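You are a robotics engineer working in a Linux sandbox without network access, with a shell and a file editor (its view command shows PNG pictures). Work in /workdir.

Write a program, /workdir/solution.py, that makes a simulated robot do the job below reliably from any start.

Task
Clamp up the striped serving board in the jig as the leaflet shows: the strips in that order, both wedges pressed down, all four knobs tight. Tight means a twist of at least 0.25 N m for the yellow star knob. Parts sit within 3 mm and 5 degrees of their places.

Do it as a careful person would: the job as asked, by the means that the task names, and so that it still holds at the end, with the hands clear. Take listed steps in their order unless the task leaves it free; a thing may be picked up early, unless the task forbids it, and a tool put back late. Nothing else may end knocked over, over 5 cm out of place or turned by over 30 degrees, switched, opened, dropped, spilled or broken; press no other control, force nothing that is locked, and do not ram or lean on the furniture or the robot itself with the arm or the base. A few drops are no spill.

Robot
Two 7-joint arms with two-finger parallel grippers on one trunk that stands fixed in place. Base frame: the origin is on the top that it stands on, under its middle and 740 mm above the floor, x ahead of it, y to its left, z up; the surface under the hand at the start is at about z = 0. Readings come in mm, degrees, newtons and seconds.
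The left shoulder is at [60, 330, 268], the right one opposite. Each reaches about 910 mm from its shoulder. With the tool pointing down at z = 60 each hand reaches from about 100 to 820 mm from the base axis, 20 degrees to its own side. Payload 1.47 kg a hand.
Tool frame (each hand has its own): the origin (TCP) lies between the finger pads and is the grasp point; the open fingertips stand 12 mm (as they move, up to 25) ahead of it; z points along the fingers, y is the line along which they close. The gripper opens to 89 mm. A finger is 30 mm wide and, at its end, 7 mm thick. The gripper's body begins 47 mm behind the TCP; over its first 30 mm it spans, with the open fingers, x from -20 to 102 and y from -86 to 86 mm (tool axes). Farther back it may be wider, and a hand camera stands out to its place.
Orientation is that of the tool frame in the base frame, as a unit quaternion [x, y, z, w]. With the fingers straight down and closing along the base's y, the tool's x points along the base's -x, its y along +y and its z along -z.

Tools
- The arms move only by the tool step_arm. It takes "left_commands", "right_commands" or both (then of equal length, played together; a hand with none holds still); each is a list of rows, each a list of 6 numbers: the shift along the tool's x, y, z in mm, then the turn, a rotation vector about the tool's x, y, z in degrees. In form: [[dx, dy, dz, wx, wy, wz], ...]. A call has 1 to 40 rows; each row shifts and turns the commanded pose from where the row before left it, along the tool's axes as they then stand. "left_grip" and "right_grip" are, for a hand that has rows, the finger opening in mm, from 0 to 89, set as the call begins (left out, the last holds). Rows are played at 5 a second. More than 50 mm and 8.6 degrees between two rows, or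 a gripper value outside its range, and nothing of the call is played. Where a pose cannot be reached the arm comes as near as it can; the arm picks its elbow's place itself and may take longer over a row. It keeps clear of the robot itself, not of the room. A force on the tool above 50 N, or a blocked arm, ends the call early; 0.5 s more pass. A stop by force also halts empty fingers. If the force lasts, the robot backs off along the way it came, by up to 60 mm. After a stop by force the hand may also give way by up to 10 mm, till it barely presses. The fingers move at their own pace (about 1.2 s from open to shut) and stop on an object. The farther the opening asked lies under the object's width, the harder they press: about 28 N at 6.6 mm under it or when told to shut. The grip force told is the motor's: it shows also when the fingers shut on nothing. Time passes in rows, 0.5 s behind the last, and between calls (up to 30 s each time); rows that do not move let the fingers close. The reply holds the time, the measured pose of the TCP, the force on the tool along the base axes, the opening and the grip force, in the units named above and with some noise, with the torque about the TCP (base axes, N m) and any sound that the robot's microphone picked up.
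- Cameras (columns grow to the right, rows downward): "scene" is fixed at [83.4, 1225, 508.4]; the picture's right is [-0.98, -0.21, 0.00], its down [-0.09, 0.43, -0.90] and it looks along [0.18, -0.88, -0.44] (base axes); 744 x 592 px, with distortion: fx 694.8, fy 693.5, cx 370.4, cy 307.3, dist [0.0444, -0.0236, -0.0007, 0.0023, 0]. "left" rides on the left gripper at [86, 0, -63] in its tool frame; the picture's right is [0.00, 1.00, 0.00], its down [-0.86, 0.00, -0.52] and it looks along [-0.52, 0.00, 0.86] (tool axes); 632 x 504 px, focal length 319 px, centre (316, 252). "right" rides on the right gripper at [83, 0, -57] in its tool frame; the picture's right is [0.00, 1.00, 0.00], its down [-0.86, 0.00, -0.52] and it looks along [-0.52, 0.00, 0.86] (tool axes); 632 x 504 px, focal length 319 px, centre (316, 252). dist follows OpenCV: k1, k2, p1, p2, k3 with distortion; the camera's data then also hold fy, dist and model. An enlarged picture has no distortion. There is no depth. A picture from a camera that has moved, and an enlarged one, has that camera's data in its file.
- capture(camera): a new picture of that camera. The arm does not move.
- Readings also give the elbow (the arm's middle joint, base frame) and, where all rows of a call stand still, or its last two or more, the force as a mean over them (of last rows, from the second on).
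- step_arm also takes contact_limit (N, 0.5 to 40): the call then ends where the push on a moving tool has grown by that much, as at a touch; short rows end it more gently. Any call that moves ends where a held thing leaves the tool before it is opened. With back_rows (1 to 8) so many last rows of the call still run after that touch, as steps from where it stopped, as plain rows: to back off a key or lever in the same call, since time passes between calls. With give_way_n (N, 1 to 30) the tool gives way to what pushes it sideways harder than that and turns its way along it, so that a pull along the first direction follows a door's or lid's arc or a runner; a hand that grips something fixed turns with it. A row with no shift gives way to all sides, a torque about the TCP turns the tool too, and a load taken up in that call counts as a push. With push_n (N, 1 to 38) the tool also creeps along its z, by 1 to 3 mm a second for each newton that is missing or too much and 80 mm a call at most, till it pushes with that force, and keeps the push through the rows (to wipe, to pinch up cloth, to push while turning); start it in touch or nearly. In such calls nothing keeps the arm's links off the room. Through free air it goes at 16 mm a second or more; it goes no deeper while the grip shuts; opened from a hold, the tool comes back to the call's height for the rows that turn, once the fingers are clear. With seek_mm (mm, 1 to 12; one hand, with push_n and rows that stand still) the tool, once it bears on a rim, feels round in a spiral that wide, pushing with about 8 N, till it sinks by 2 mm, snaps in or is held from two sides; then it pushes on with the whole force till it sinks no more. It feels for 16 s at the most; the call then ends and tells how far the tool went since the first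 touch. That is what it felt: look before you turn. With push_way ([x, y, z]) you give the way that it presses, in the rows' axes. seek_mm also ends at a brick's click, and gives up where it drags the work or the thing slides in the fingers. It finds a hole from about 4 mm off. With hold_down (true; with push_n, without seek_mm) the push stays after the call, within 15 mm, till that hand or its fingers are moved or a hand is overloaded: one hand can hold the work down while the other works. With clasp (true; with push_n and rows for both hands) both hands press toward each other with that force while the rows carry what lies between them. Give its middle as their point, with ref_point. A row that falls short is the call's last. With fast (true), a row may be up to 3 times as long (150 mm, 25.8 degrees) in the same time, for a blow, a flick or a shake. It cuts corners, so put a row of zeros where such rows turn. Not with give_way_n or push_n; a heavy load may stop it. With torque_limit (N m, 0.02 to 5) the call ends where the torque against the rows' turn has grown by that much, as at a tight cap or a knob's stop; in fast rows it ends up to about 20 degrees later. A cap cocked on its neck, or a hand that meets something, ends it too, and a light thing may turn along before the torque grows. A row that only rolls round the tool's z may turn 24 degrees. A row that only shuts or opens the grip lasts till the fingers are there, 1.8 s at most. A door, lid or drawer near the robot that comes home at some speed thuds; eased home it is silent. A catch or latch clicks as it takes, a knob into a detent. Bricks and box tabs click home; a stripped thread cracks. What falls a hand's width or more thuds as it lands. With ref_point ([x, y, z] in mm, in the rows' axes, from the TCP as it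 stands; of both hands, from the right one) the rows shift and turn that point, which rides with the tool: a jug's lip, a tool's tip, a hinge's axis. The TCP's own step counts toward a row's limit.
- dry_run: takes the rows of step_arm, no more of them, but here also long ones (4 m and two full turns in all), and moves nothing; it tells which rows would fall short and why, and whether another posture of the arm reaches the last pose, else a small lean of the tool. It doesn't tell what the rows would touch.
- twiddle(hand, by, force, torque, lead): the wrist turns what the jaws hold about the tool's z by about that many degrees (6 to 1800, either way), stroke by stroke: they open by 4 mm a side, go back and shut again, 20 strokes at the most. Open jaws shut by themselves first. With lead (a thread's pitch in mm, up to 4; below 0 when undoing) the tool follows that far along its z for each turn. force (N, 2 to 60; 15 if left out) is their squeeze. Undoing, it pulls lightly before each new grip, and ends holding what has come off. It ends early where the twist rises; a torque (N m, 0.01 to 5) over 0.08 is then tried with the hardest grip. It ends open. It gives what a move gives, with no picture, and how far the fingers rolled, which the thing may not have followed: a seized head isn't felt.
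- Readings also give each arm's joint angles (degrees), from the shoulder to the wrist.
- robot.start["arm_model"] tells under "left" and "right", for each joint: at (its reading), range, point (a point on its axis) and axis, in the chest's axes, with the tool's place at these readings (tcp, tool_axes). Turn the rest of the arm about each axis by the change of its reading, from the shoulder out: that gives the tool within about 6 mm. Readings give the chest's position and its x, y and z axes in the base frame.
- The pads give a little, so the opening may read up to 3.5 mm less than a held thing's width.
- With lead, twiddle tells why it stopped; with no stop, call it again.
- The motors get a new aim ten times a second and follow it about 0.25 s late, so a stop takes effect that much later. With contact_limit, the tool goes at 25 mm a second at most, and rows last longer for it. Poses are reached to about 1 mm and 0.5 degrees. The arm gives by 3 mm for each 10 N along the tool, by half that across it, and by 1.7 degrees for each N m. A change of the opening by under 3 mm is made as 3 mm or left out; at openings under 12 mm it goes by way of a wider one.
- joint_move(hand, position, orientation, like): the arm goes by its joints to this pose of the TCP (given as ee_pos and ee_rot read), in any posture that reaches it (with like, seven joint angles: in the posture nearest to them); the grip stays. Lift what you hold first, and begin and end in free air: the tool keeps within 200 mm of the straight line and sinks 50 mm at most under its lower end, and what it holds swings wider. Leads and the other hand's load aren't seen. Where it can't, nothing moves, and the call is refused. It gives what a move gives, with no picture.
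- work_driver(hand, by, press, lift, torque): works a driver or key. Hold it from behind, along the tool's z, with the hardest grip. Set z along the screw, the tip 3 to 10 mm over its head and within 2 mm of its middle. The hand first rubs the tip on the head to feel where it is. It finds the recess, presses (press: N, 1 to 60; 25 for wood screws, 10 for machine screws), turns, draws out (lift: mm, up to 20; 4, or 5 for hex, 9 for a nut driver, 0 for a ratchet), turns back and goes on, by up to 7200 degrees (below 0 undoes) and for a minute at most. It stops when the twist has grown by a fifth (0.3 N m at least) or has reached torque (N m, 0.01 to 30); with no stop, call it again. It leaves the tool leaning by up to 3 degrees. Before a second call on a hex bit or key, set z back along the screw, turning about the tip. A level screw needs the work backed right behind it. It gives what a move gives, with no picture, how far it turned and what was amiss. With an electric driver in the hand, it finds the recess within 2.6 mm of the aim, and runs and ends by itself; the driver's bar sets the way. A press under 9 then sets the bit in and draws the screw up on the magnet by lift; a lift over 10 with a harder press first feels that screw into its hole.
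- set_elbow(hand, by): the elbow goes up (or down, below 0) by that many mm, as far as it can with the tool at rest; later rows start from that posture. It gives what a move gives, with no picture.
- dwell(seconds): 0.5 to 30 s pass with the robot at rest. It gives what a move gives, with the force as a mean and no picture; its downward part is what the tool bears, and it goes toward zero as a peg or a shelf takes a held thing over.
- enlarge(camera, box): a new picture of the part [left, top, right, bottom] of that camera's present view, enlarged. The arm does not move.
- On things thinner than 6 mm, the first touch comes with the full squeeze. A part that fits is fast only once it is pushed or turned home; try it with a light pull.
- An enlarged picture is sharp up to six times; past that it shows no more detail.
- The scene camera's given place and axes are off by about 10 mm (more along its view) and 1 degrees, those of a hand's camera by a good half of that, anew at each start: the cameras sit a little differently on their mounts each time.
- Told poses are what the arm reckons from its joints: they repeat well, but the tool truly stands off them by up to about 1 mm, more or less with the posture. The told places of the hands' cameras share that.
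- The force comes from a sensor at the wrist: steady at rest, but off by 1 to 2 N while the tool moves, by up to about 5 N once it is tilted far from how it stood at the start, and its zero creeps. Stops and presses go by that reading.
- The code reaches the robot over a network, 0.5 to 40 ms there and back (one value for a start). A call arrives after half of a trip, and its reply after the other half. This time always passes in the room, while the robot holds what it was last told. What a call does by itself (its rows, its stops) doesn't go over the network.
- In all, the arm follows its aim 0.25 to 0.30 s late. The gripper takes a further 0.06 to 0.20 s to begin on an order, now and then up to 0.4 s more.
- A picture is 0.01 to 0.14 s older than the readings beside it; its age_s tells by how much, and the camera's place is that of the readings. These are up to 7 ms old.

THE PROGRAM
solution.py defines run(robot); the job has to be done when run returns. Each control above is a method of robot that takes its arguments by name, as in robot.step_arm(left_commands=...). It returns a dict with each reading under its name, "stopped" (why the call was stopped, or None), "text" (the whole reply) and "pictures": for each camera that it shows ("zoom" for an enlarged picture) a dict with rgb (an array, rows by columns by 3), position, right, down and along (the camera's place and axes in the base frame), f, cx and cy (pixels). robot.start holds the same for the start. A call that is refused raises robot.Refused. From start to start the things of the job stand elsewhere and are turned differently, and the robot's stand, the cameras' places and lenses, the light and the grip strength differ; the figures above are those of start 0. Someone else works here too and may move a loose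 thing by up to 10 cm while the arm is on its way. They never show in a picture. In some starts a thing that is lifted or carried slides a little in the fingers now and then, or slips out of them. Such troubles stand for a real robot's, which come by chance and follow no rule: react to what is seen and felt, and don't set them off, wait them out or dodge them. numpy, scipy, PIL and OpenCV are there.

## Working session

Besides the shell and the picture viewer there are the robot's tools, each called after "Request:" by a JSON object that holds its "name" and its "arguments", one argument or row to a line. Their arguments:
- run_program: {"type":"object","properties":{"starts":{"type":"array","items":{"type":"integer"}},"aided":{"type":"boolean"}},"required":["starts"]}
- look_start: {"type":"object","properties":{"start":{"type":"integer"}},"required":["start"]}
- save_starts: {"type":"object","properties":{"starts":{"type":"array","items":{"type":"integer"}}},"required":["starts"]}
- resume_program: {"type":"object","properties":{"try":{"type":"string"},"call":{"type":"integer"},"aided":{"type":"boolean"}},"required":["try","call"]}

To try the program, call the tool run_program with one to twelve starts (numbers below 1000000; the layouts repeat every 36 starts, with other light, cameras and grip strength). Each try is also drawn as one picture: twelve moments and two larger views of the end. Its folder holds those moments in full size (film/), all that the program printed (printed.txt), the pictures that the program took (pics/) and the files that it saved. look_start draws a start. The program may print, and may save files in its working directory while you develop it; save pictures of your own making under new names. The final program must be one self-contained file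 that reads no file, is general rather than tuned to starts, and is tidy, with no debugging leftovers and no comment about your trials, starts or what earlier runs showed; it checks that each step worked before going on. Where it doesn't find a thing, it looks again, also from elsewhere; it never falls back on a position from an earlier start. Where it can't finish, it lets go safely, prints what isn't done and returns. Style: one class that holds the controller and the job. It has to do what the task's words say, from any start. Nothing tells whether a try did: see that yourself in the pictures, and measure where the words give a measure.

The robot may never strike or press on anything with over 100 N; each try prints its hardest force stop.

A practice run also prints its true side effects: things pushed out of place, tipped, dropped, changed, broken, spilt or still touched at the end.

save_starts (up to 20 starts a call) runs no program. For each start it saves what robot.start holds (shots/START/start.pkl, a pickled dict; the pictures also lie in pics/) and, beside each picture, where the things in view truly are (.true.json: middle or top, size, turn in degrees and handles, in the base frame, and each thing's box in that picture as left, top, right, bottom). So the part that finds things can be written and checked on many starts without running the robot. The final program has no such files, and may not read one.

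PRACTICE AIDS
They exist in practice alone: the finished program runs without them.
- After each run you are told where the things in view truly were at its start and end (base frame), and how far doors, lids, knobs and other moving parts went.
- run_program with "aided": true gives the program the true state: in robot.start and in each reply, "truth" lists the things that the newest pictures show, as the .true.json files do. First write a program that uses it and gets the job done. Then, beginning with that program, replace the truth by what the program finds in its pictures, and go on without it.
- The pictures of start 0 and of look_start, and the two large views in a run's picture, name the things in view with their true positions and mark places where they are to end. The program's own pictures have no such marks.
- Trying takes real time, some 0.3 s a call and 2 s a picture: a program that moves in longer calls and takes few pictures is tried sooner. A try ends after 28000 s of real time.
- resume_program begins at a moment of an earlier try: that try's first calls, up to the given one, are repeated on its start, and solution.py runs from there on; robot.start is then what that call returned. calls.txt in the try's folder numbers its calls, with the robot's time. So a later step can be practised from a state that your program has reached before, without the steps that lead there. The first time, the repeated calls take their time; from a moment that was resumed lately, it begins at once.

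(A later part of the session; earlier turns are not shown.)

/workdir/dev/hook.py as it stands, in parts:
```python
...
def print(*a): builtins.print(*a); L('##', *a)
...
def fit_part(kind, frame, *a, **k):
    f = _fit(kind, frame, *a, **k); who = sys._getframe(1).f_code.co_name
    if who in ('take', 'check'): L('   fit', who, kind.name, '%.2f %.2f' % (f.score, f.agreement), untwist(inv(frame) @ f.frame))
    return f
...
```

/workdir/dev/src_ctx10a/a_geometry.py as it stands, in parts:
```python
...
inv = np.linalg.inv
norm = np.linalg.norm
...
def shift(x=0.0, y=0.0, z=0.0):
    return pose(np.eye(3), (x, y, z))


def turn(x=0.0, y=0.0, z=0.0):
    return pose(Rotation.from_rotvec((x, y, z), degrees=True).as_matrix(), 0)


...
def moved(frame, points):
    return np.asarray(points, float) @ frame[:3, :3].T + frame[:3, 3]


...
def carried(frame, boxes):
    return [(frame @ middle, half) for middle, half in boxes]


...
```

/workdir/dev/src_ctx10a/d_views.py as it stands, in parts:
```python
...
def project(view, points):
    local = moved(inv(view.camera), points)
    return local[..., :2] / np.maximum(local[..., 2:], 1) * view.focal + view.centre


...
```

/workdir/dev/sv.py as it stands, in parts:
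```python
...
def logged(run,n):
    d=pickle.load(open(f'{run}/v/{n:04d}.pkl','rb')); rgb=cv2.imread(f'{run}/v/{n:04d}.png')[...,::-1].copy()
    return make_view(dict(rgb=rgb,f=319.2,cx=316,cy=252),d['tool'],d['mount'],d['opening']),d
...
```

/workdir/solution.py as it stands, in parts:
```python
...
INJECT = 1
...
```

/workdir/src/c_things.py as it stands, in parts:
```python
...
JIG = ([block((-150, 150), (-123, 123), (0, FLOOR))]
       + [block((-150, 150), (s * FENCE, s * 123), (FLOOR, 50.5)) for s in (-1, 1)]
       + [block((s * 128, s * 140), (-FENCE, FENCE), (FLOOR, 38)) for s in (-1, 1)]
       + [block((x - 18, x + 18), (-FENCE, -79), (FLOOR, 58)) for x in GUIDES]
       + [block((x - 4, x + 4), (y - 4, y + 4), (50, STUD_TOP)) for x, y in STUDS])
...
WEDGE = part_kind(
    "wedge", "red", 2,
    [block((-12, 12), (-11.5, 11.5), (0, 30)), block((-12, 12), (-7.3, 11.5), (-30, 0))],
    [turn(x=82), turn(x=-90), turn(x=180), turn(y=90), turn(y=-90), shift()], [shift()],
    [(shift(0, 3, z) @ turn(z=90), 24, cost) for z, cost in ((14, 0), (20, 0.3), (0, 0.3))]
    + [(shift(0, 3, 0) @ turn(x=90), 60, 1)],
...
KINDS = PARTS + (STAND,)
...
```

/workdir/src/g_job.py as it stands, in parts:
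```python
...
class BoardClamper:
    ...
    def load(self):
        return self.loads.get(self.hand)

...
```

```bash
cd /workdir
cat /tmp/k1.txt | sed 's/up\[[^]]*\]//g'; for s in 27 15 21 34; do grep -n "passed its limit" runs/038_start$s/log.txt | sed 's/  */ /g' | cut -c1-190; done; for s in 3 6; do grep -n "====\|##\|  plan\|out of reach\|REFUSED\|dry" runs/038_start$s/log.txt | tac | sed '/====.*Starting/q' | tac | head -16 | sed 's/  */ /g' | cut -c1-330; done
```

```text
15 rest 1 table r11/30-45 w36(340,-40 ) direct0/0 11s
15 rest 2 table r9/35-46 w36(340,-40 ) direct0/0 10s
15 rest 3 table l45/45-30 w36(340,-40 ) l11/30-45 w36(340,-40 ) direct0/0 39s
15 rest 4 table r6/23-30 w36(340,-40 ) direct0/0 9s
15 rest 5 table l7/14-31 w36(340,-40 ) direct0/0 38s
0 rest 1 table l11/45-30 w36(340,-10 ) direct1/0 49s
0 rest 2 board l9/35-46 w36(400,-40 ) direct1/0 46s
0 rest 3 table l46/45-30 w36(340,-70 ) l12/45-30 w36(340,-10 ) direct1/0 111s
0 rest 4 table l41/40-15 w36(190,50 ) l11/30-45 w36(310,-40 ) direct1/0 74s
0 rest 5 table l38/43-23 w36(340,-10 ) l11/30-45 w36(310,-40 ) direct1/0 60s
27 rest 1 board l35/18-23 w36(250,172 ) r35/18-23 w36(250,172 ) r35/18-23 w36(250,172 ) r35/18-23 w36(250,172 ) r35/18-23 w36(250,172 ) r35/18-23 w36(250,172 ) 136s
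27 rest 2 table l18/45-30 w36(340,-8 ) direct1/0 32s
27 rest 3 table r44/45-30 w36(340,22 ) l12/30-45 w36(340,-8 ) direct1/0 71s
27 rest 4 table r7/23-30 w36(250,112 ) direct1/0 16s
27 rest 5 table direct6/50 3s
954:704 1250/1310 r step roll<start_knob 14 {'push_n': 5} p [329.1, 129.3, 108.8] F [-0.9, -2.4, 0.2] T0.07,-0.09,0.02 o 35.9 q [ 67 20 -8 111 4 49 -20] stopped in row 8 (right hand): the fo
1293:967 1709/1977 r step feel<start_knob 18 {'contact_limit': 4} p [495.4, -342.8, 110.7] F [1.5, -0.3, -2.1] T0.35,-0.03,-0.02 o 36.3 q [ 4 3 -5 133 0 42 -164] stopped in row 7 (right hand
1773:1358 2163/2588 r step feel<start_knob 17 {'contact_limit': 4} p [279.6, 152.8, 108.4] F [-1.8, -1.4, 0.1] T-0.14,-0.03,0.01 o 35.5 q [ 60 20 5 111 -2 49 -148] stopped in row 7 (right ha
890:644 1193/1185 l step feel<start_knob 17 {'contact_limit': 4} p [539.6, 402.7, 110.7] F [0.5, 0.1, 0.8] T-0.04,0.13,0.02 o 35.6 q [ -7 11 -1 123 0 44 150] stopped in row 6 (left hand): th
1179:==== Starting a knob ((96, 108),) call 884
1180: plan ('knob', array([159.6, 310.5, 11. ]), 'left', inf, 'direct', array([ 0. , 0. , 18.3, 180. , 0. , 0. ]))
1192: plan ('knob', array([158.1, 310.3, 11.2]), 'left', 23.5, array([190. , 149.5, 11. ]), array([ -9. , 6.6, 22.3, 46.7, 143.6, -12.5]))
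1202:904 1626/1959 l step reach<travel<take<take 15 p [168.2, 314.7, 109.0] F [0.2, 0.6, 0.0] T-0.09,0.04,0.04 o 52.1 q [ -8 -40 0 171 8 78 10] left hand out of reach, approached as far as the arm can: row 14 (row 14: the arm would meet the robot's body; short by 21.0 mm and 0.0 degrees)
1203:905 1627/1960 l step reach<travel<take<take 2 p [168.1, 314.8, 109.1] F [0.2, 0.6, 0.0] T-0.09,0.05,0.04 o 52.1 q [ -8 -41 0 171 8 78 10] left hand out of reach, approached as far as the arm can: row 1 (row 1: the arm would meet the robot's body; short by 21.0 mm and 1.0 degrees)
1204:906 1628/1960 l step reach<travel<take<take 2 p [168.1, 314.8, 109.2] F [0.2, 0.6, 0.0] T-0.09,0.05,0.04 o 52.1 q [ -8 -41 0 171 8 78 10] left hand out of reach, approached as far as the arm can: row 1 (row 1: the arm would meet the robot's body; short by 21.0 mm and 1.0 degrees)
1205:## Starting a knob: the arm fell short.
1213: plan ('knob', array([158.1, 310.3, 11.2]), 'left', 27.5, array([190. , 149.5, 11. ]), array([-12.8, 9.3, 18.8, 147.3, -47.8, 61. ]))
1216:916 1670/2006 l step reach<travel<take<take 15 p [173.0, 317.8, 103.4] F [0.2, 0.2, -0.5] T-0.06,0.09,0.02 o 52.8 q [ 10 -18 -21 161 3 79 -167] left hand out of reach, approached as far as the arm can: row 14 (row 14: the arm would meet the robot's body; short by 18.0 mm and 0.0 degrees)
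1217:917 1670/2007 l step reach<travel<take<take 2 p [173.0, 317.9, 102.2] F [0.5, 0.6, -0.3] T-0.09,0.11,0.03 o 52.8 q [ 10 -18 -21 161 3 79 -167] left hand out of reach, approached as far as the arm can: row 1 (row 1: the arm would meet the robot's body; short by 18.0 mm and 0.0 degrees)
1218:918 1671/2007 l step reach<travel<take<take 2 p [173.1, 317.9, 102.3] F [0.4, 0.5, -0.3] T-0.09,0.09,0.04 o 52.8 q [ 10 -18 -21 161 3 79 -167] left hand out of reach, approached as far as the arm can: row 1 (row 1: the arm would meet the robot's body; short by 18.0 mm and 0.0 degrees)
1219:## Starting a knob: the arm fell short.
1226: plan ('knob', array([158.1, 310.3, 11.2]), 'left', inf, 'direct', array([ 0. , 0. , 18.3, 180. , 0. , 0. ]))
1227:## Starting a knob: neither hand gets there.
1232: plan ('knob', array([158.1, 310.3, 11.2]), 'left', inf, 'direct', array([ 0. , 0. , 18.3, 180. , 0. , 0. ]))
1233:## Starting a knob: neither hand gets there.
1134:==== Starting a knob ((96, 108),) call 849
1135: plan ('knob', array([ 52.1, -248.2, 10.9]), 'left', inf, 'direct', array([ 0. , 0. , 18.3, 180. , 0. , 0. ]))
1136:## Starting a knob: neither hand gets there.
1142: plan ('knob', array([ 52.1, -248.2, 10.9]), 'left', inf, 'direct', array([ 0. , 0. , 18.3, 180. , 0. , 0. ]))
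1143:## Starting a knob: neither hand gets there.
1148: plan ('knob', array([ 52.1, -248.2, 10.9]), 'left', inf, 'direct', array([ 0. , 0. , 18.3, 180. , 0. , 0. ]))
1149:## Starting a knob: neither hand gets there.
1154: plan ('knob', array([ 52.1, -248.2, 10.9]), 'left', inf, 'direct', array([ 0. , 0. , 18.3, 180. , 0. , 0. ]))
1155:## Starting a knob: neither hand gets there.
1160: plan ('knob', array([ 52.1, -248.2, 10.9]), 'left', inf, 'direct', array([ 0. , 0. , 18.3, 180. , 0. , 0. ]))
1161:## Starting a knob: neither hand gets there.
1166: plan ('knob', array([ 52.1, -248.2, 10.9]), 'left', inf, 'direct', array([ 0. , 0. , 18.3, 180. , 0. , 0. ]))
1167:## Starting a knob: neither hand gets there.
1172: plan ('knob', array([ 52.1, -248.2, 10.9]), 'left', inf, 'direct', array([ 0. , 0. , 18.3, 180. , 0. , 0. ]))
1173:## Starting a knob: neither hand gets there.
1178: plan ('knob', array([ 52.1, -248.2, 10.9]), 'left', inf, 'direct', array([ 0. , 0. , 18.3, 180. , 0. , 0. ]))
```

```bash
cd /workdir && cat dev/sv.py | head -20; grep -n "====\|##\|  plan\|fit check\|LOOK inspect\|LOOK look_at\|  inspect" runs/038_start34/log.txt | sed -n '/Setting a wedge/,/Pressing/p' | sed 's/  */ /g' | cut -c1-200; python3 - <<'EOF'
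import pickle,glob
for f in sorted(glob.glob('/workdir/runs/038_start34/v/*.pkl')):
    d=pickle.load(open(f,'rb'))
    n=int(f[-8:-4])
    if 430<n<620:
        w=[(t['centre'],t['yaw'],t.get('tilt')) for t in d['truth'] or [] if t['name']=='wedge']
        print(n,d['who'],w)
EOF
```

```text
"""sv.py run out cols scale n... : logged views with the model drawn in"""
exec(open('/workdir/dev/off.py').read())
def logged(run,n):
    d=pickle.load(open(f'{run}/v/{n:04d}.pkl','rb')); rgb=cv2.imread(f'{run}/v/{n:04d}.png')[...,::-1].copy()
    return make_view(dict(rgb=rgb,f=319.2,cx=316,cy=252),d['tool'],d['mount'],d['opening']),d
if __name__=='__main__':
    run,out,cols,sc=sys.argv[1],sys.argv[2],int(sys.argv[3]),float(sys.argv[4]); ims=[]
    ns=[int(a) for a in sys.argv[5:]] or sorted(int(f[-8:-4]) for f in glob.glob(run+'/v/*.pkl'))
    for n in ns:
        v,d=logged(run,n); P=[(KINDS[k],T) for k,T in d['loose']+d['placed']]
        if d['load']: P.append((KINDS[d['load'][0]],v.tool@d['load'][1]))
        im=draw(v,P,2)
        if d['jig'] is not None:
            for u in (project(v,moved(d['jig'],SCREWS))+.5)*2-.5: cv2.circle(im,tuple(int(x) for x in np.clip(u,-99,9999)),3,(255,0,255),-1)
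        im=cv2.resize(im,None,fx=sc/2,fy=sc/2,interpolation=cv2.INTER_AREA); cv2.putText(im,f"{n} {d['who']}",(4,14),0,.5,(255,0,255)); ims.append(im)
    while len(ims)%cols: ims.append(ims[0]*0)
    cv2.imwrite(out,np.vstack([np.hstack(ims[i:i+cols]) for i in range(0,len(ims),cols)]))
507:==== Setting a wedge (-50,) call 366
508: plan ('wedge', array([ 53.5, 130.6, 7.2]), 'left', 4.4, 'direct', array([ 0. , 19.2, 36.2, 100.8, 100.8, -41.8]))
511:369 LOOK look_at inspect
515:373 LOOK look_at inspect
516: inspect knob(174,262,11) knob(178,422,11) knob(148,500,11) oak (342,-224,9) oak (385,-106,9) STND(210,124,15) wedg(128,77,7) knob(163,-34,11) wedg(53,132,8)
517: plan ('wedge', array([ 52.6, 131.6, 7.5]), 'left', 4.4, 'direct', array([ 0. , 19.2, 36.2, 100.8, 100.8, -41.8]))
538:## Setting a wedge: INJECTED drop.
544:395 LOOK look_at look_over
546:397 LOOK look_at inspect
548:399 LOOK look_at inspect
549: inspect knob(174,262,11) knob(178,422,11) knob(148,500,11) oak (342,-224,9) oak (385,-106,9) STND(210,124,15) wedg(128,77,7) knob(163,-34,11) wedg(493,372,59)
550: plan ('wedge', array([493. , 372.5, 59.4]), 'left', 0.3, 'direct', array([ -0. , 3. , 38.9, 127.3, 127.3, 0. ]))
576:419 LOOK look_at check
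578: fit check wedge 0.96 0.98 [-1. 0. -0. -0. 0. -0.4]
579:==== Setting a wedge (50,) call 419
580: plan ('wedge', array([127.7, 77. , 7.2]), 'left', inf, 'direct', array([ -0. , 3. , 32.9, 127.3, 127.3, 0. ]))
583:422 LOOK look_at inspect
585:424 LOOK look_at inspect
586: inspect knob(174,262,11) knob(178,422,11) knob(148,500,11) oak (342,-224,9) oak (385,-106,9) STND(210,124,15) knob(164,-35,11) wedg(128,75,7)
587: plan ('wedge', array([128.3, 75.5, 7. ]), 'right', 7.7, array([340. , 117.2, 7.2]), array([ 0. , 21.9, 14. , 69.3, -69.3, 69.3]))
608:## Setting a wedge: INJECTED drop.
613:446 LOOK look_at look_over
614: plan ('wedge', array([126.9, 75. , 7.2]), 'right', 4.3, 'direct', array([ 0. , 19.2, 30.2, 100.8, -100.8, 41.8]))
616:448 LOOK look_at inspect
618:450 LOOK look_at inspect
619: inspect knob(174,262,11) knob(178,422,11) knob(148,500,11) oak (342,-224,9) oak (385,-106,9) STND(210,125,15) knob(164,-35,11) wedg(125,76,7)
620: plan ('wedge', array([125.4, 76. , 7.3]), 'left', 6.4, 'direct', array([ 0. , 19.2, 30.2, 100.8, -100.8, 41.8]))
658:482 LOOK look_at check
660: fit check wedge 0.96 0.99 [-0.4 0.6 0. -0. -0. 0.1]
661:==== Pressing a wedge (-50,) call 482
435 take<new [([128.0, 76.0, 7.0], -97.0, 82), ([493.0, 372.0, 60.0], 177.0, 0)]
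446 look_at<look_over [([127.0, 76.0, 11.0], 70.0, 90), ([493.0, 372.0, 60.0], 177.0, 0)]
448 look_at<inspect [([127.0, 76.0, 11.0], 70.0, 90), ([493.0, 372.0, 60.0], 177.0, 0)]
450 look_at<inspect [([127.0, 76.0, 11.0], 70.0, 90), ([493.0, 372.0, 60.0], 177.0, 0)]
463 take<new [([127.0, 76.0, 11.0], 70.0, 90), ([493.0, 372.0, 60.0], 177.0, 0)]
472 hover<fetch [([392.0, 376.0, 130.0], -3.0, 8), ([493.0, 372.0, 60.0], 177.0, 0)]
482 look_at<check [([392.0, 374.0, 60.0], -3.0, 8), ([493.0, 372.0, 59.0], 177.0, 0)]
497 look_at<inspect [([393.0, 374.0, 59.0], -3.0, 8), ([493.0, 372.0, 58.0], 177.0, 0)]
500 take<new [([393.0, 374.0, 59.0], -3.0, 8), ([493.0, 372.0, 58.0], 177.0, 0)]
505 take<new [([393.0, 374.0, 59.0], -3.0, 8), ([493.0, 372.0, 58.0], 177.0, 0)]
508 hover<fetch [([393.0, 374.0, 59.0], -3.0, 8), ([493.0, 372.0, 58.0], 177.0, 0)]
518 look_at<check [([393.0, 374.0, 59.0], -3.0, 8), ([493.0, 372.0, 58.0], 177.0, 0)]
521 look_at<inspect [([393.0, 374.0, 59.0], -3.0, 8), ([493.0, 372.0, 58.0], 177.0, 0)]
524 take<new [([393.0, 374.0, 59.0], -3.0, 8), ([493.0, 372.0, 58.0], 177.0, 0)]
529 take<new [([393.0, 374.0, 59.0], -3.0, 8), ([493.0, 372.0, 58.0], 177.0, 0)]
533 hover<fetch [([393.0, 374.0, 59.0], -3.0, 8), ([493.0, 372.0, 58.0], 177.0, 0)]
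535 look_at<refind_jig [([393.0, 374.0, 59.0], -3.0, 8), ([493.0, 372.0, 58.0], 177.0, 0)]
546 look_at<check [([393.0, 374.0, 59.0], -3.0, 8), ([493.0, 372.0, 58.0], 177.0, 0)]
549 look_at<inspect [([393.0, 374.0, 59.0], -3.0, 8), ([493.0, 372.0, 58.0], 177.0, 0)]
551 look_at<inspect [([393.0, 374.0, 59.0], -3.0, 8), ([493.0, 372.0, 58.0], 177.0, 0)]
554 take<new [([393.0, 374.0, 59.0], -3.0, 8), ([493.0, 372.0, 58.0], 177.0, 0)]
565 look_at<look_over [([393.0, 374.0, 59.0], -3.0, 8), ([493.0, 372.0, 58.0], 177.0, 0)]
567 look_at<inspect [([393.0, 374.0, 59.0], -3.0, 8), ([493.0, 372.0, 58.0], 177.0, 0)]
570 look_at<inspect [([393.0, 374.0, 59.0], -3.0, 8), ([493.0, 372.0, 58.0], 177.0, 0)]
572 look_at<inspect [([393.0, 374.0, 59.0], -3.0, 8), ([493.0, 372.0, 58.0], 177.0, 0)]
574 look_at<inspect [([393.0, 374.0, 59.0], -3.0, 8), ([493.0, 372.0, 58.0], 177.0, 0)]
577 look_at<inspect [([393.0, 374.0, 59.0], -3.0, 8), ([493.0, 372.0, 58.0], 177.0, 0)]
579 look_at<inspect [([393.0, 374.0, 59.0], -3.0, 8), ([493.0, 372.0, 58.0], 177.0, 0)]
581 look_at<inspect [([393.0, 374.0, 59.0], -3.0, 8), ([493.0, 372.0, 58.0], 177.0, 0)]
583 look_at<inspect [([393.0, 374.0, 59.0], -3.0, 8), ([493.0, 372.0, 58.0], 177.0, 0)]
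586 take<new [([393.0, 374.0, 59.0], -3.0, 8), ([493.0, 372.0, 58.0], 177.0, 0)]
604 look_at<inspect [([393.0, 374.0, 59.0], -3.0, 8), ([493.0, 372.0, 58.0], 177.0, 0)]
607 look_at<inspect [([393.0, 374.0, 59.0], -3.0, 8), ([493.0, 372.0, 58.0], 177.0, 0)]
610 take<new [([393.0, 374.0, 59.0], -3.0, 8), ([493.0, 372.0, 58.0], 177.0, 0)]
619 hover<fetch [([393.0, 374.0, 59.0], -3.0, 8), ([493.0, 372.0, 58.0], 177.0, 0)]
```

```bash
cd /workdir && grep -h "  plan ('knob'" runs/029_start3/log.txt runs/023_start6/log.txt | sed 's/  */ /g; s/array//g' | cut -c1-150; grep -n "drag" runs/029_start3/log.txt | head -5 | cut -c1-150; sed -n '/^KNOB = /,/^STAND/p' dev/src_ctx8a/c_things.py;  sed -n '/^def grasps/,/^def part_kind/p' dev/src_ctx8a/c_things.py
```

```text
 plan ('knob', ([138.9, -16.8, 11. ]), 'left', 0.7, 'direct', ([ 0. , -0. , 18.3, 105.8, -145.6, -0. ]))
 plan ('knob', ([140.9, -17.1, 11.3]), 'left', 0.1, 'direct', ([ -0. , -0. , 18.3, 105.8, 145.6, 0. ]))
 plan ('knob', ([156.5, 119.3, 11. ]), 'left', 8.8, 'direct', ([ -6.7, -2.2, 18.2, 177.8, 28.2, 0. ]))
 plan ('knob', ([158.8, 311. , 11. ]), 'left', inf, 'direct', ([ 0. , 0. , 18.3, 180. , 0. , 0. ]))
 plan ('knob', ([ 54.4, 153.4, 11. ]), 'left', inf, 'direct', ([ 0. , 0. , 18.3, 180. , 0. , 0. ]))
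 plan ('knob', ([156.4, 119.8, 11.3]), 'right', 3.0, ([340. , -60.7, 11. ]), ([ 0. , -0. , 18.3, 55.6, -171.2, -0. ]))
 plan ('knob', ([340. , -60.7, 11. ]), 'left', 0.6, 'direct', ([ 0. , -0. , 18.3, 55.6, -171.2, -0. ]))
 plan ('knob', ([340.7, -60.9, 11.1]), 'left', 0.0, 'direct', ([ 0. , 0. , 18.3, 171.2, -55.6, -0. ]))
 plan ('knob', ([ 55.7, 153.8, 11.3]), 'right', 0.6, 'direct', ([ -0. , 0. , 18.3, 171.2, 55.6, 0. ]))
 plan ('knob', ([159.6, 309.9, 11.3]), 'left', 11.2, ([190. , 149.7, 11. ]), ([-17.9, -13. , 26.2, -46.7, 143.6, 12.5]))
 plan ('knob', ([190. , 149.7, 11. ]), 'right', 0.6, 'direct', ([ -0. , 0. , 18.3, 145.6, 105.8, 0. ]))
 plan ('knob', ([189.4, 150. , 11.4]), 'right', 0.0, 'direct', ([ -0. , 0. , 18.3, 145.6, 105.8, 0. ]))
 plan ('knob', ([211.1, 73.4, 11. ]), 'right', 0.0, 'direct', ([ -0. , -0. , 18.3, 105.8, 145.6, 0. ]))
 plan ('knob', ([212.4, 73.2, 10.5]), 'right', 0.0, 'direct', ([ 0. , -0. , 18.3, 55.6, -171.2, -0. ]))
 plan ('knob', ([175.6, -60.2, 11. ]), 'right', 0.2, 'direct', ([ 0. , 0. , 18.3, 145.6, -105.8, -0. ]))
 plan ('knob', ([175.9, -61.2, 10.6]), 'right', 0.2, 'direct', ([ 0. , -0. , 18.3, 105.8, -145.6, -0. ]))
 plan ('knob', ([ 82.7, -73. , 11. ]), 'right', 0.8, 'direct', ([ -0. , 0. , 18.3, 171.2, 55.6, 0. ]))
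 plan ('knob', ([ 83.1, -73.6, 10.7]), 'right', 0.8, 'direct', ([ -0. , -0. , 18.3, 0. , 180. , 0. ]))
 plan ('knob', ([ 51.6, -249.1, 11. ]), 'left', inf, 'direct', ([ 0. , 0. , 18.3, 180. , 0. , 0. ]))
 plan ('knob', ([ 52.8, -248.5, 11. ]), 'left', 16.7, ([190. , -89.4, 11. ]), ([-11.1, -0. , 19.3, 0. , 150. , 0. ]))
 plan ('knob', ([ 52.5, -248.3, 11. ]), 'left', inf, 'direct', ([ 0. , 0. , 18.3, 180. , 0. , 0. ]))
 plan ('knob', ([ 52.4, -247.9, 11. ]), 'left', 21.2, ([190. , -29.4, 11. ]), ([-10.6, -7.7, 22.8, -46.7, 143.6, 12.5]))
 plan ('knob', ([ 52.4, -247.9, 11. ]), 'left', 21.3, ([190. , 0.6, 11. ]), ([-12.3, 8.9, 26.2, 46.7, 143.6, -12.5]))
 plan ('knob', ([ 52.4, -247.9, 11. ]), 'right', 21.9, ([190. , -29.4, 11. ]), ([-15.1, -0. , 26.2, 0. , 150. , 0. ]))
 plan ('knob', ([190. , -29.4, 11. ]), 'right', 0.0, 'direct', ([ -0. , 0. , 18.3, 171.2, 55.6, 0. ]))
 plan ('knob', ([192. , -12.8, 10.6]), 'right', 0.0, 'direct', ([ -0. , -0. , 18.3, 0. , 180. , 0. ]))
KNOB = part_kind(
    "knob", "yellow", 4, post(0, 0, 18, (-3, 11)) + post(0, 0, 10.5, (-11, -3)),
    [turn(x=a) for a in (0, 90, 180, 50, -50)], [turn(z=a) for a in range(0, 360, 72)],
    [(turn(z=a + skew) @ shift(aside), 35.5 + skew / 18, skew / 5 + abs(aside) / 2)
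     for a in range(0, 360, 72) for skew in (0, 18) for aside in (0, -7, 7)], knob_solids())
STAND = part_kind("wedge stand", "oak", 1, [block((-50, 50), (-22, 22), (-15, 15))],
def grasps(sections, boxes):
    """Tool poses round each section (its frame closes along y), with widths and costs."""
    rows = []
    for section, width, cost in sections:
        ways = list(product(range(0, 360, 15), (6, 2, -2, -6), (0, 180)))
        frames = np.array([section @ turn(y=angle) @ downward(camera)
                           @ shift(z=depth - fingertip(width)) for angle, depth, camera in ways])
        free = clearance(frames, hand_boxes(width + 8), boxes) > 1
        rows += [(frame, width, cost + (6 - way[1]) / 8)
                 for frame, way, good in zip(frames, ways, free) if good]
    return Record(**{name: np.array([row[k] for row in rows])
                     for k, name in enumerate(("frame", "width", "cost"))})


def part_kind(name, colour, count, boxes, rests, twins, sections, solids=None):
```

```bash
cd /workdir && cat > dev/t_uf.py <<'EOF'
"""wedge lying: scores of the usual and the flat-face-down rest in the inspect views"""
exec(open('/workdir/dev/sv.py').read().split("if __name__")[0])
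for run in sys.argv[1:]:
    files=sorted(glob.glob(run+'/v/*.pkl')); D=[(int(f[-8:-4]),pickle.load(open(f,'rb'))) for f in files]
    for (n,d),(m,e) in zip(D,D[1:]):
        if d['who']=='look_at<inspect'==e['who'] and m-n<8:
            for t in e['truth'] or []:
                if t['name']!='wedge' or t['tilt'] not in (82,90) or t['centre'][2]>13 or t not in (d['truth'] or []): continue
                V=[logged(run,k)[0] for k in (n,m)]; c=np.array(t['centre'])
                if max(norm(project(v,c)-v.centre) for v in V)>90: continue
                cov=carried(e['jig'],JIG)+[b for k,T in e['loose']+e['placed'] if norm(T[:2,3]-c[:2])>15 for b in carried(T,KINDS[k].boxes)]
                out=[]
                for r in WEDGE.rests[:2]:
                    f=max((fit_part(WEDGE,shift(*c[:2])@turn(z=t['yaw']+a)@r,V,cov,14) for a in (0,180)),key=lambda f:f.score)
                    out.append(f)
                print(run[5:],n,t['tilt'],t['centre'],' '.join('%.2f'%f.score for f in out),'diff %.2f'%(out[0].score-out[1].score),flush=True)
EOF
timeout 500 python3 dev/t_uf.py runs/038_start* runs/037_start{15,22,23,26} 2>&1 | awk '{print $1,$2,$3,$(NF-3),$(NF-2),$NF}' | sort -k3,3 -k6,6n | awk '$3==90 || c++<14'
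```

```text
038_start32 409 82 0.90 0.92 -0.02
038_start3 391 82 0.95 0.94 0.01
038_start32 389 82 0.90 0.88 0.02
037_start23 422 82 0.91 0.88 0.03
038_start6 353 82 0.93 0.90 0.03
038_start33 494 82 0.96 0.92 0.04
038_start27 438 82 0.91 0.86 0.05
038_start3 476 82 0.96 0.91 0.05
038_start31 445 82 0.97 0.93 0.05
038_start34 422 82 0.91 0.86 0.05
038_start6 357 82 0.96 0.91 0.05
037_start22 381 82 0.98 0.91 0.06
038_start15 438 82 0.95 0.89 0.06
038_start21 402 82 0.89 0.83 0.06
037_start15 1651 90 0.09 0.62 -0.53
037_start15 1365 90 0.15 0.62 -0.46
037_start15 1703 90 0.15 0.60 -0.45
037_start15 1290 90 0.14 0.58 -0.44
037_start15 1420 90 0.13 0.58 -0.44
037_start15 1447 90 0.17 0.58 -0.42
037_start15 1403 90 0.08 0.48 -0.40
037_start15 1988 90 0.18 0.57 -0.40
037_start15 1970 90 0.18 0.56 -0.38
037_start15 1218 90 0.22 0.59 -0.37
037_start15 1766 90 0.17 0.51 -0.34
037_start15 2006 90 0.27 0.62 -0.34
037_start15 1749 90 0.16 0.50 -0.33
037_start15 1952 90 0.22 0.54 -0.32
037_start15 409 90 0.23 0.54 -0.32
037_start15 955 90 0.45 0.71 -0.26
037_start15 1835 90 0.36 0.60 -0.23
038_start35 544 90 0.19 0.42 -0.23
037_start15 1898 90 0.17 0.38 -0.21
037_start15 1934 90 0.16 0.36 -0.20
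037_start15 849 90 0.45 0.57 -0.13
038_start35 672 90 0.46 0.59 -0.13
037_start15 1519 90 0.48 0.59 -0.11
037_start15 1554 90 0.48 0.58 -0.10
037_start15 1678 90 0.41 0.49 -0.08
037_start15 669 90 0.56 0.64 -0.08
038_start3 455 90 0.82 0.90 -0.08
038_start34 448 90 0.88 0.97 -0.08
037_start15 1869 90 0.48 0.55 -0.07
037_start15 1256 90 0.50 0.55 -0.06
037_start15 1801 90 0.69 0.75 -0.06
037_start15 2024 90 0.18 0.22 -0.05
037_start15 704 90 0.60 0.64 -0.05
037_start15 510 90 0.49 0.53 -0.04
037_start15 544 90 0.50 0.53 -0.04
037_start15 1537 90 0.70 0.73 -0.03
037_start15 1720 90 0.53 0.55 -0.03
037_start15 1818 90 0.66 0.69 -0.03
037_start15 776 90 0.59 0.62 -0.03
037_start15 798 90 0.48 0.51 -0.03
037_start15 917 90 0.49 0.52 -0.03
037_start15 1340 90 0.73 0.75 -0.02
037_start15 1502 90 0.72 0.74 -0.02
037_start15 493 90 0.45 0.47 -0.02
037_start15 596 90 0.50 0.52 -0.02
037_start15 1023 90 0.70 0.71 -0.01
037_start15 1239 90 0.71 0.72 -0.01
037_start15 1475 90 0.14 0.16 -0.01
037_start15 1916 90 0.22 0.23 -0.01
037_start15 758 90 0.15 0.15 -0.01
037_start15 832 90 0.48 0.49 -0.01
037_start15 866 90 0.50 0.51 -0.01
038_start32 488 90 0.24 0.24 -0.01
037_start15 652 90 0.16 0.15 0.00
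037_start15 815 90 0.46 0.47 -0.00
037_start15 1609 90 0.51 0.50 0.01
037_start15 1784 90 0.50 0.49 0.01
037_start15 614 90 0.53 0.52 0.01
037_start15 989 90 0.12 0.11 0.01
037_start15 1183 90 0.07 0.05 0.02
037_start15 631 90 0.59 0.55 0.04
037_start15 1040 90 0.19 0.14 0.05
037_start15 1132 90 0.14 0.09 0.05
037_start15 1626 90 0.59 0.54 0.05
037_start15 1852 90 0.70 0.66 0.05
037_start15 972 90 0.19 0.14 0.05
038_start35 646 90 0.19 0.13 0.06
037_start15 1074 90 0.22 0.15 0.07
037_start15 1315 90 0.13 0.06 0.07
037_start15 892 90 0.23 0.16 0.07
037_start15 1006 90 0.22 0.13 0.09
037_start15 740 90 0.28 0.18 0.10
037_start15 934 90 0.66 0.51 0.15
037_start15 1273 90 0.71 0.54 0.16
037_start15 687 90 0.63 0.46 0.16
037_start15 1575 90 0.71 0.52 0.18
037_start15 571 90 0.60 0.41 0.19
037_start15 1166 90 0.23 0.03 0.20
038_start32 467 90 0.46 0.22 0.24
037_start15 722 90 0.49 0.20 0.29
037_start15 1592 90 0.63 0.20 0.43
037_start15 1097 90 0.58 0.14 0.44
037_start15 1057 90 0.58 0.10 0.47
037_start15 1382 90 0.59 0.12 0.47
037_start15 527 90 0.63 0.14 0.49
037_start15 1149 90 0.60 0.07 0.53
037_start15 1114 90 0.59 0.05 0.54
037_start15 1201 90 0.59 0.05 0.54
```

```bash
cd /workdir && cat > dev/t_uf.py <<'EOF'
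"""wedge lying: single-view scores of the usual and the flat-face-down rest"""
exec(open('/workdir/dev/sv.py').read().split("if __name__")[0])
rows=[]
for run in sys.argv[1:]:
    for f in sorted(glob.glob(run+'/v/*.pkl')):
        n=int(f[-8:-4]); d=pickle.load(open(f,'rb'))
        if d['who'] not in ('look_at<inspect','take<new') or d['load']: continue
        for t in d['truth'] or []:
            if t['name']!='wedge' or t['centre'][2] not in (7,11): continue
            c=np.array(t['centre']); cam=d['tool']@d['mount']; loc=moved(inv(cam),c)
            if loc[2]>290 or norm(loc[:2])/loc[2]>.45 or loc[2]<0: continue
            v=logged(run,n)[0]
            cov=carried(d['jig'],JIG)+[b for k,T in d['loose']+d['placed'] if norm(T[:2,3]-c[:2])>15 for b in carried(T,KINDS[k].boxes)]
            out=[max((fit_part(WEDGE,shift(*c[:2])@turn(z=t['yaw']+a)@r,[v],cov,14) for a in (0,180)),key=lambda f:f.score) for r in WEDGE.rests[:2]]
            e=moved(inv(out[0].frame),cam[:3,3]); e/=norm(e)
            rows.append((run[5:],n,d['who'][:4],t['centre'][2],loc[2],abs(e[0]),e[2],out[0].score,out[1].score))
pickle.dump(rows,open('/tmp/uf.pkl','wb'))
for who in ('look','take'):
  for lo,hi in ((0,.15),(.15,.3),(.3,.5),(.5,1)):
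    D=np.array([r[7]-r[8] for r in rows if r[2]==who and r[3]==7 and lo<=r[5]<hi and r[7]>.7])
    if len(D): print(who,lo,hi,len(D),np.percentile(D,(0,10,50,90)))
for r in rows:
    if r[3]==11: print(r[:4],np.array(r[4:]))
EOF
timeout 560 python3 dev/t_uf.py runs/038_start* runs/037_start{22,23,26,27,28,29,30} runs/032_start* 2>&1 | tail -30
```

```text
look 0 0.15 110 [-0.21 -0.02  0.05  0.13]
look 0.15 0.3 30 [-0.15 -0.1   0.03  0.22]
look 0.3 0.5 29 [-0.08  0.    0.11  0.21]
look 0.5 1 26 [0.01 0.07 0.14 0.19]
take 0 0.15 85 [-0.23 -0.19  0.06  0.14]
take 0.15 0.3 1 [-0.14 -0.14 -0.14 -0.14]
take 0.3 0.5 1 [0.32 0.32 0.32 0.32]
take 0.5 1 2 [0.16 0.16 0.17 0.18]
('038_start3', 455, 'look', 11.0) [167.42   0.06   0.12   0.96   0.94]
('038_start3', 457, 'look', 11.0) [210.32   0.01   0.67   0.69   0.74]
('038_start3', 554, 'take', 11.0) [175.92   0.02   0.16   0.96   0.93]
('038_start34', 448, 'look', 11.0) [166.97   0.03   0.21   0.94   0.92]
('038_start34', 450, 'look', 11.0) [167.57   0.53   0.29   0.62   0.94]
('038_start34', 463, 'take', 11.0) [161.69   0.02   0.93   0.71   0.77]
```

```bash
cd /workdir; ls; ls dev src; wc -l src/*.py; cat dev/build.sh
```

```text
dev
pics
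runs
shots
solution.py
src
start0
dev:
build.sh
cal0.py
ed.py
hook.py
kin.py
lg.sh
meas.py
meas2.py
mont.py
mounts.pkl
mv.py
off.py
src_ctx10a
src_ctx4
src_ctx8a
st.py
sv.py
t_acc.py
t_all.py
t_cal.py
t_det.py
t_dq.py
t_flip.py
t_held.py
t_insp.py
t_jig.py
t_pick.py
t_plan.py
t_recal.py
t_rests.py
t_route.py
t_self.py
t_take.py
t_uf.py
t_yaw.py
tab.py
tr.py
x_flip.py
x_self.py
xlib.py
ylib.py

src:
a_geometry.py
b_robot.py
c_things.py
d_views.py
e_parts.py
f_plans.py
g_job.py
  123 src/a_geometry.py
  110 src/b_robot.py
  155 src/c_things.py
  210 src/d_views.py
  200 src/e_parts.py
   82 src/f_plans.py
  992 src/g_job.py
 1872 total
#!/bin/bash
# build.sh final | build.sh [STOP [RESUME]]
cd /workdir
cat src/[a-z]_*.py > solution.py
if [ "$1" != final ]; then printf '\nINJECT = '${INJECT:-0}'\nSTOP = %s\nRESUME = "/workdir/%s"\n' "${1:-None}" "$2" >> solution.py; cat dev/hook.py >> solution.py; fi
python3 -c "import ast;ast.parse(open('solution.py').read())"
```

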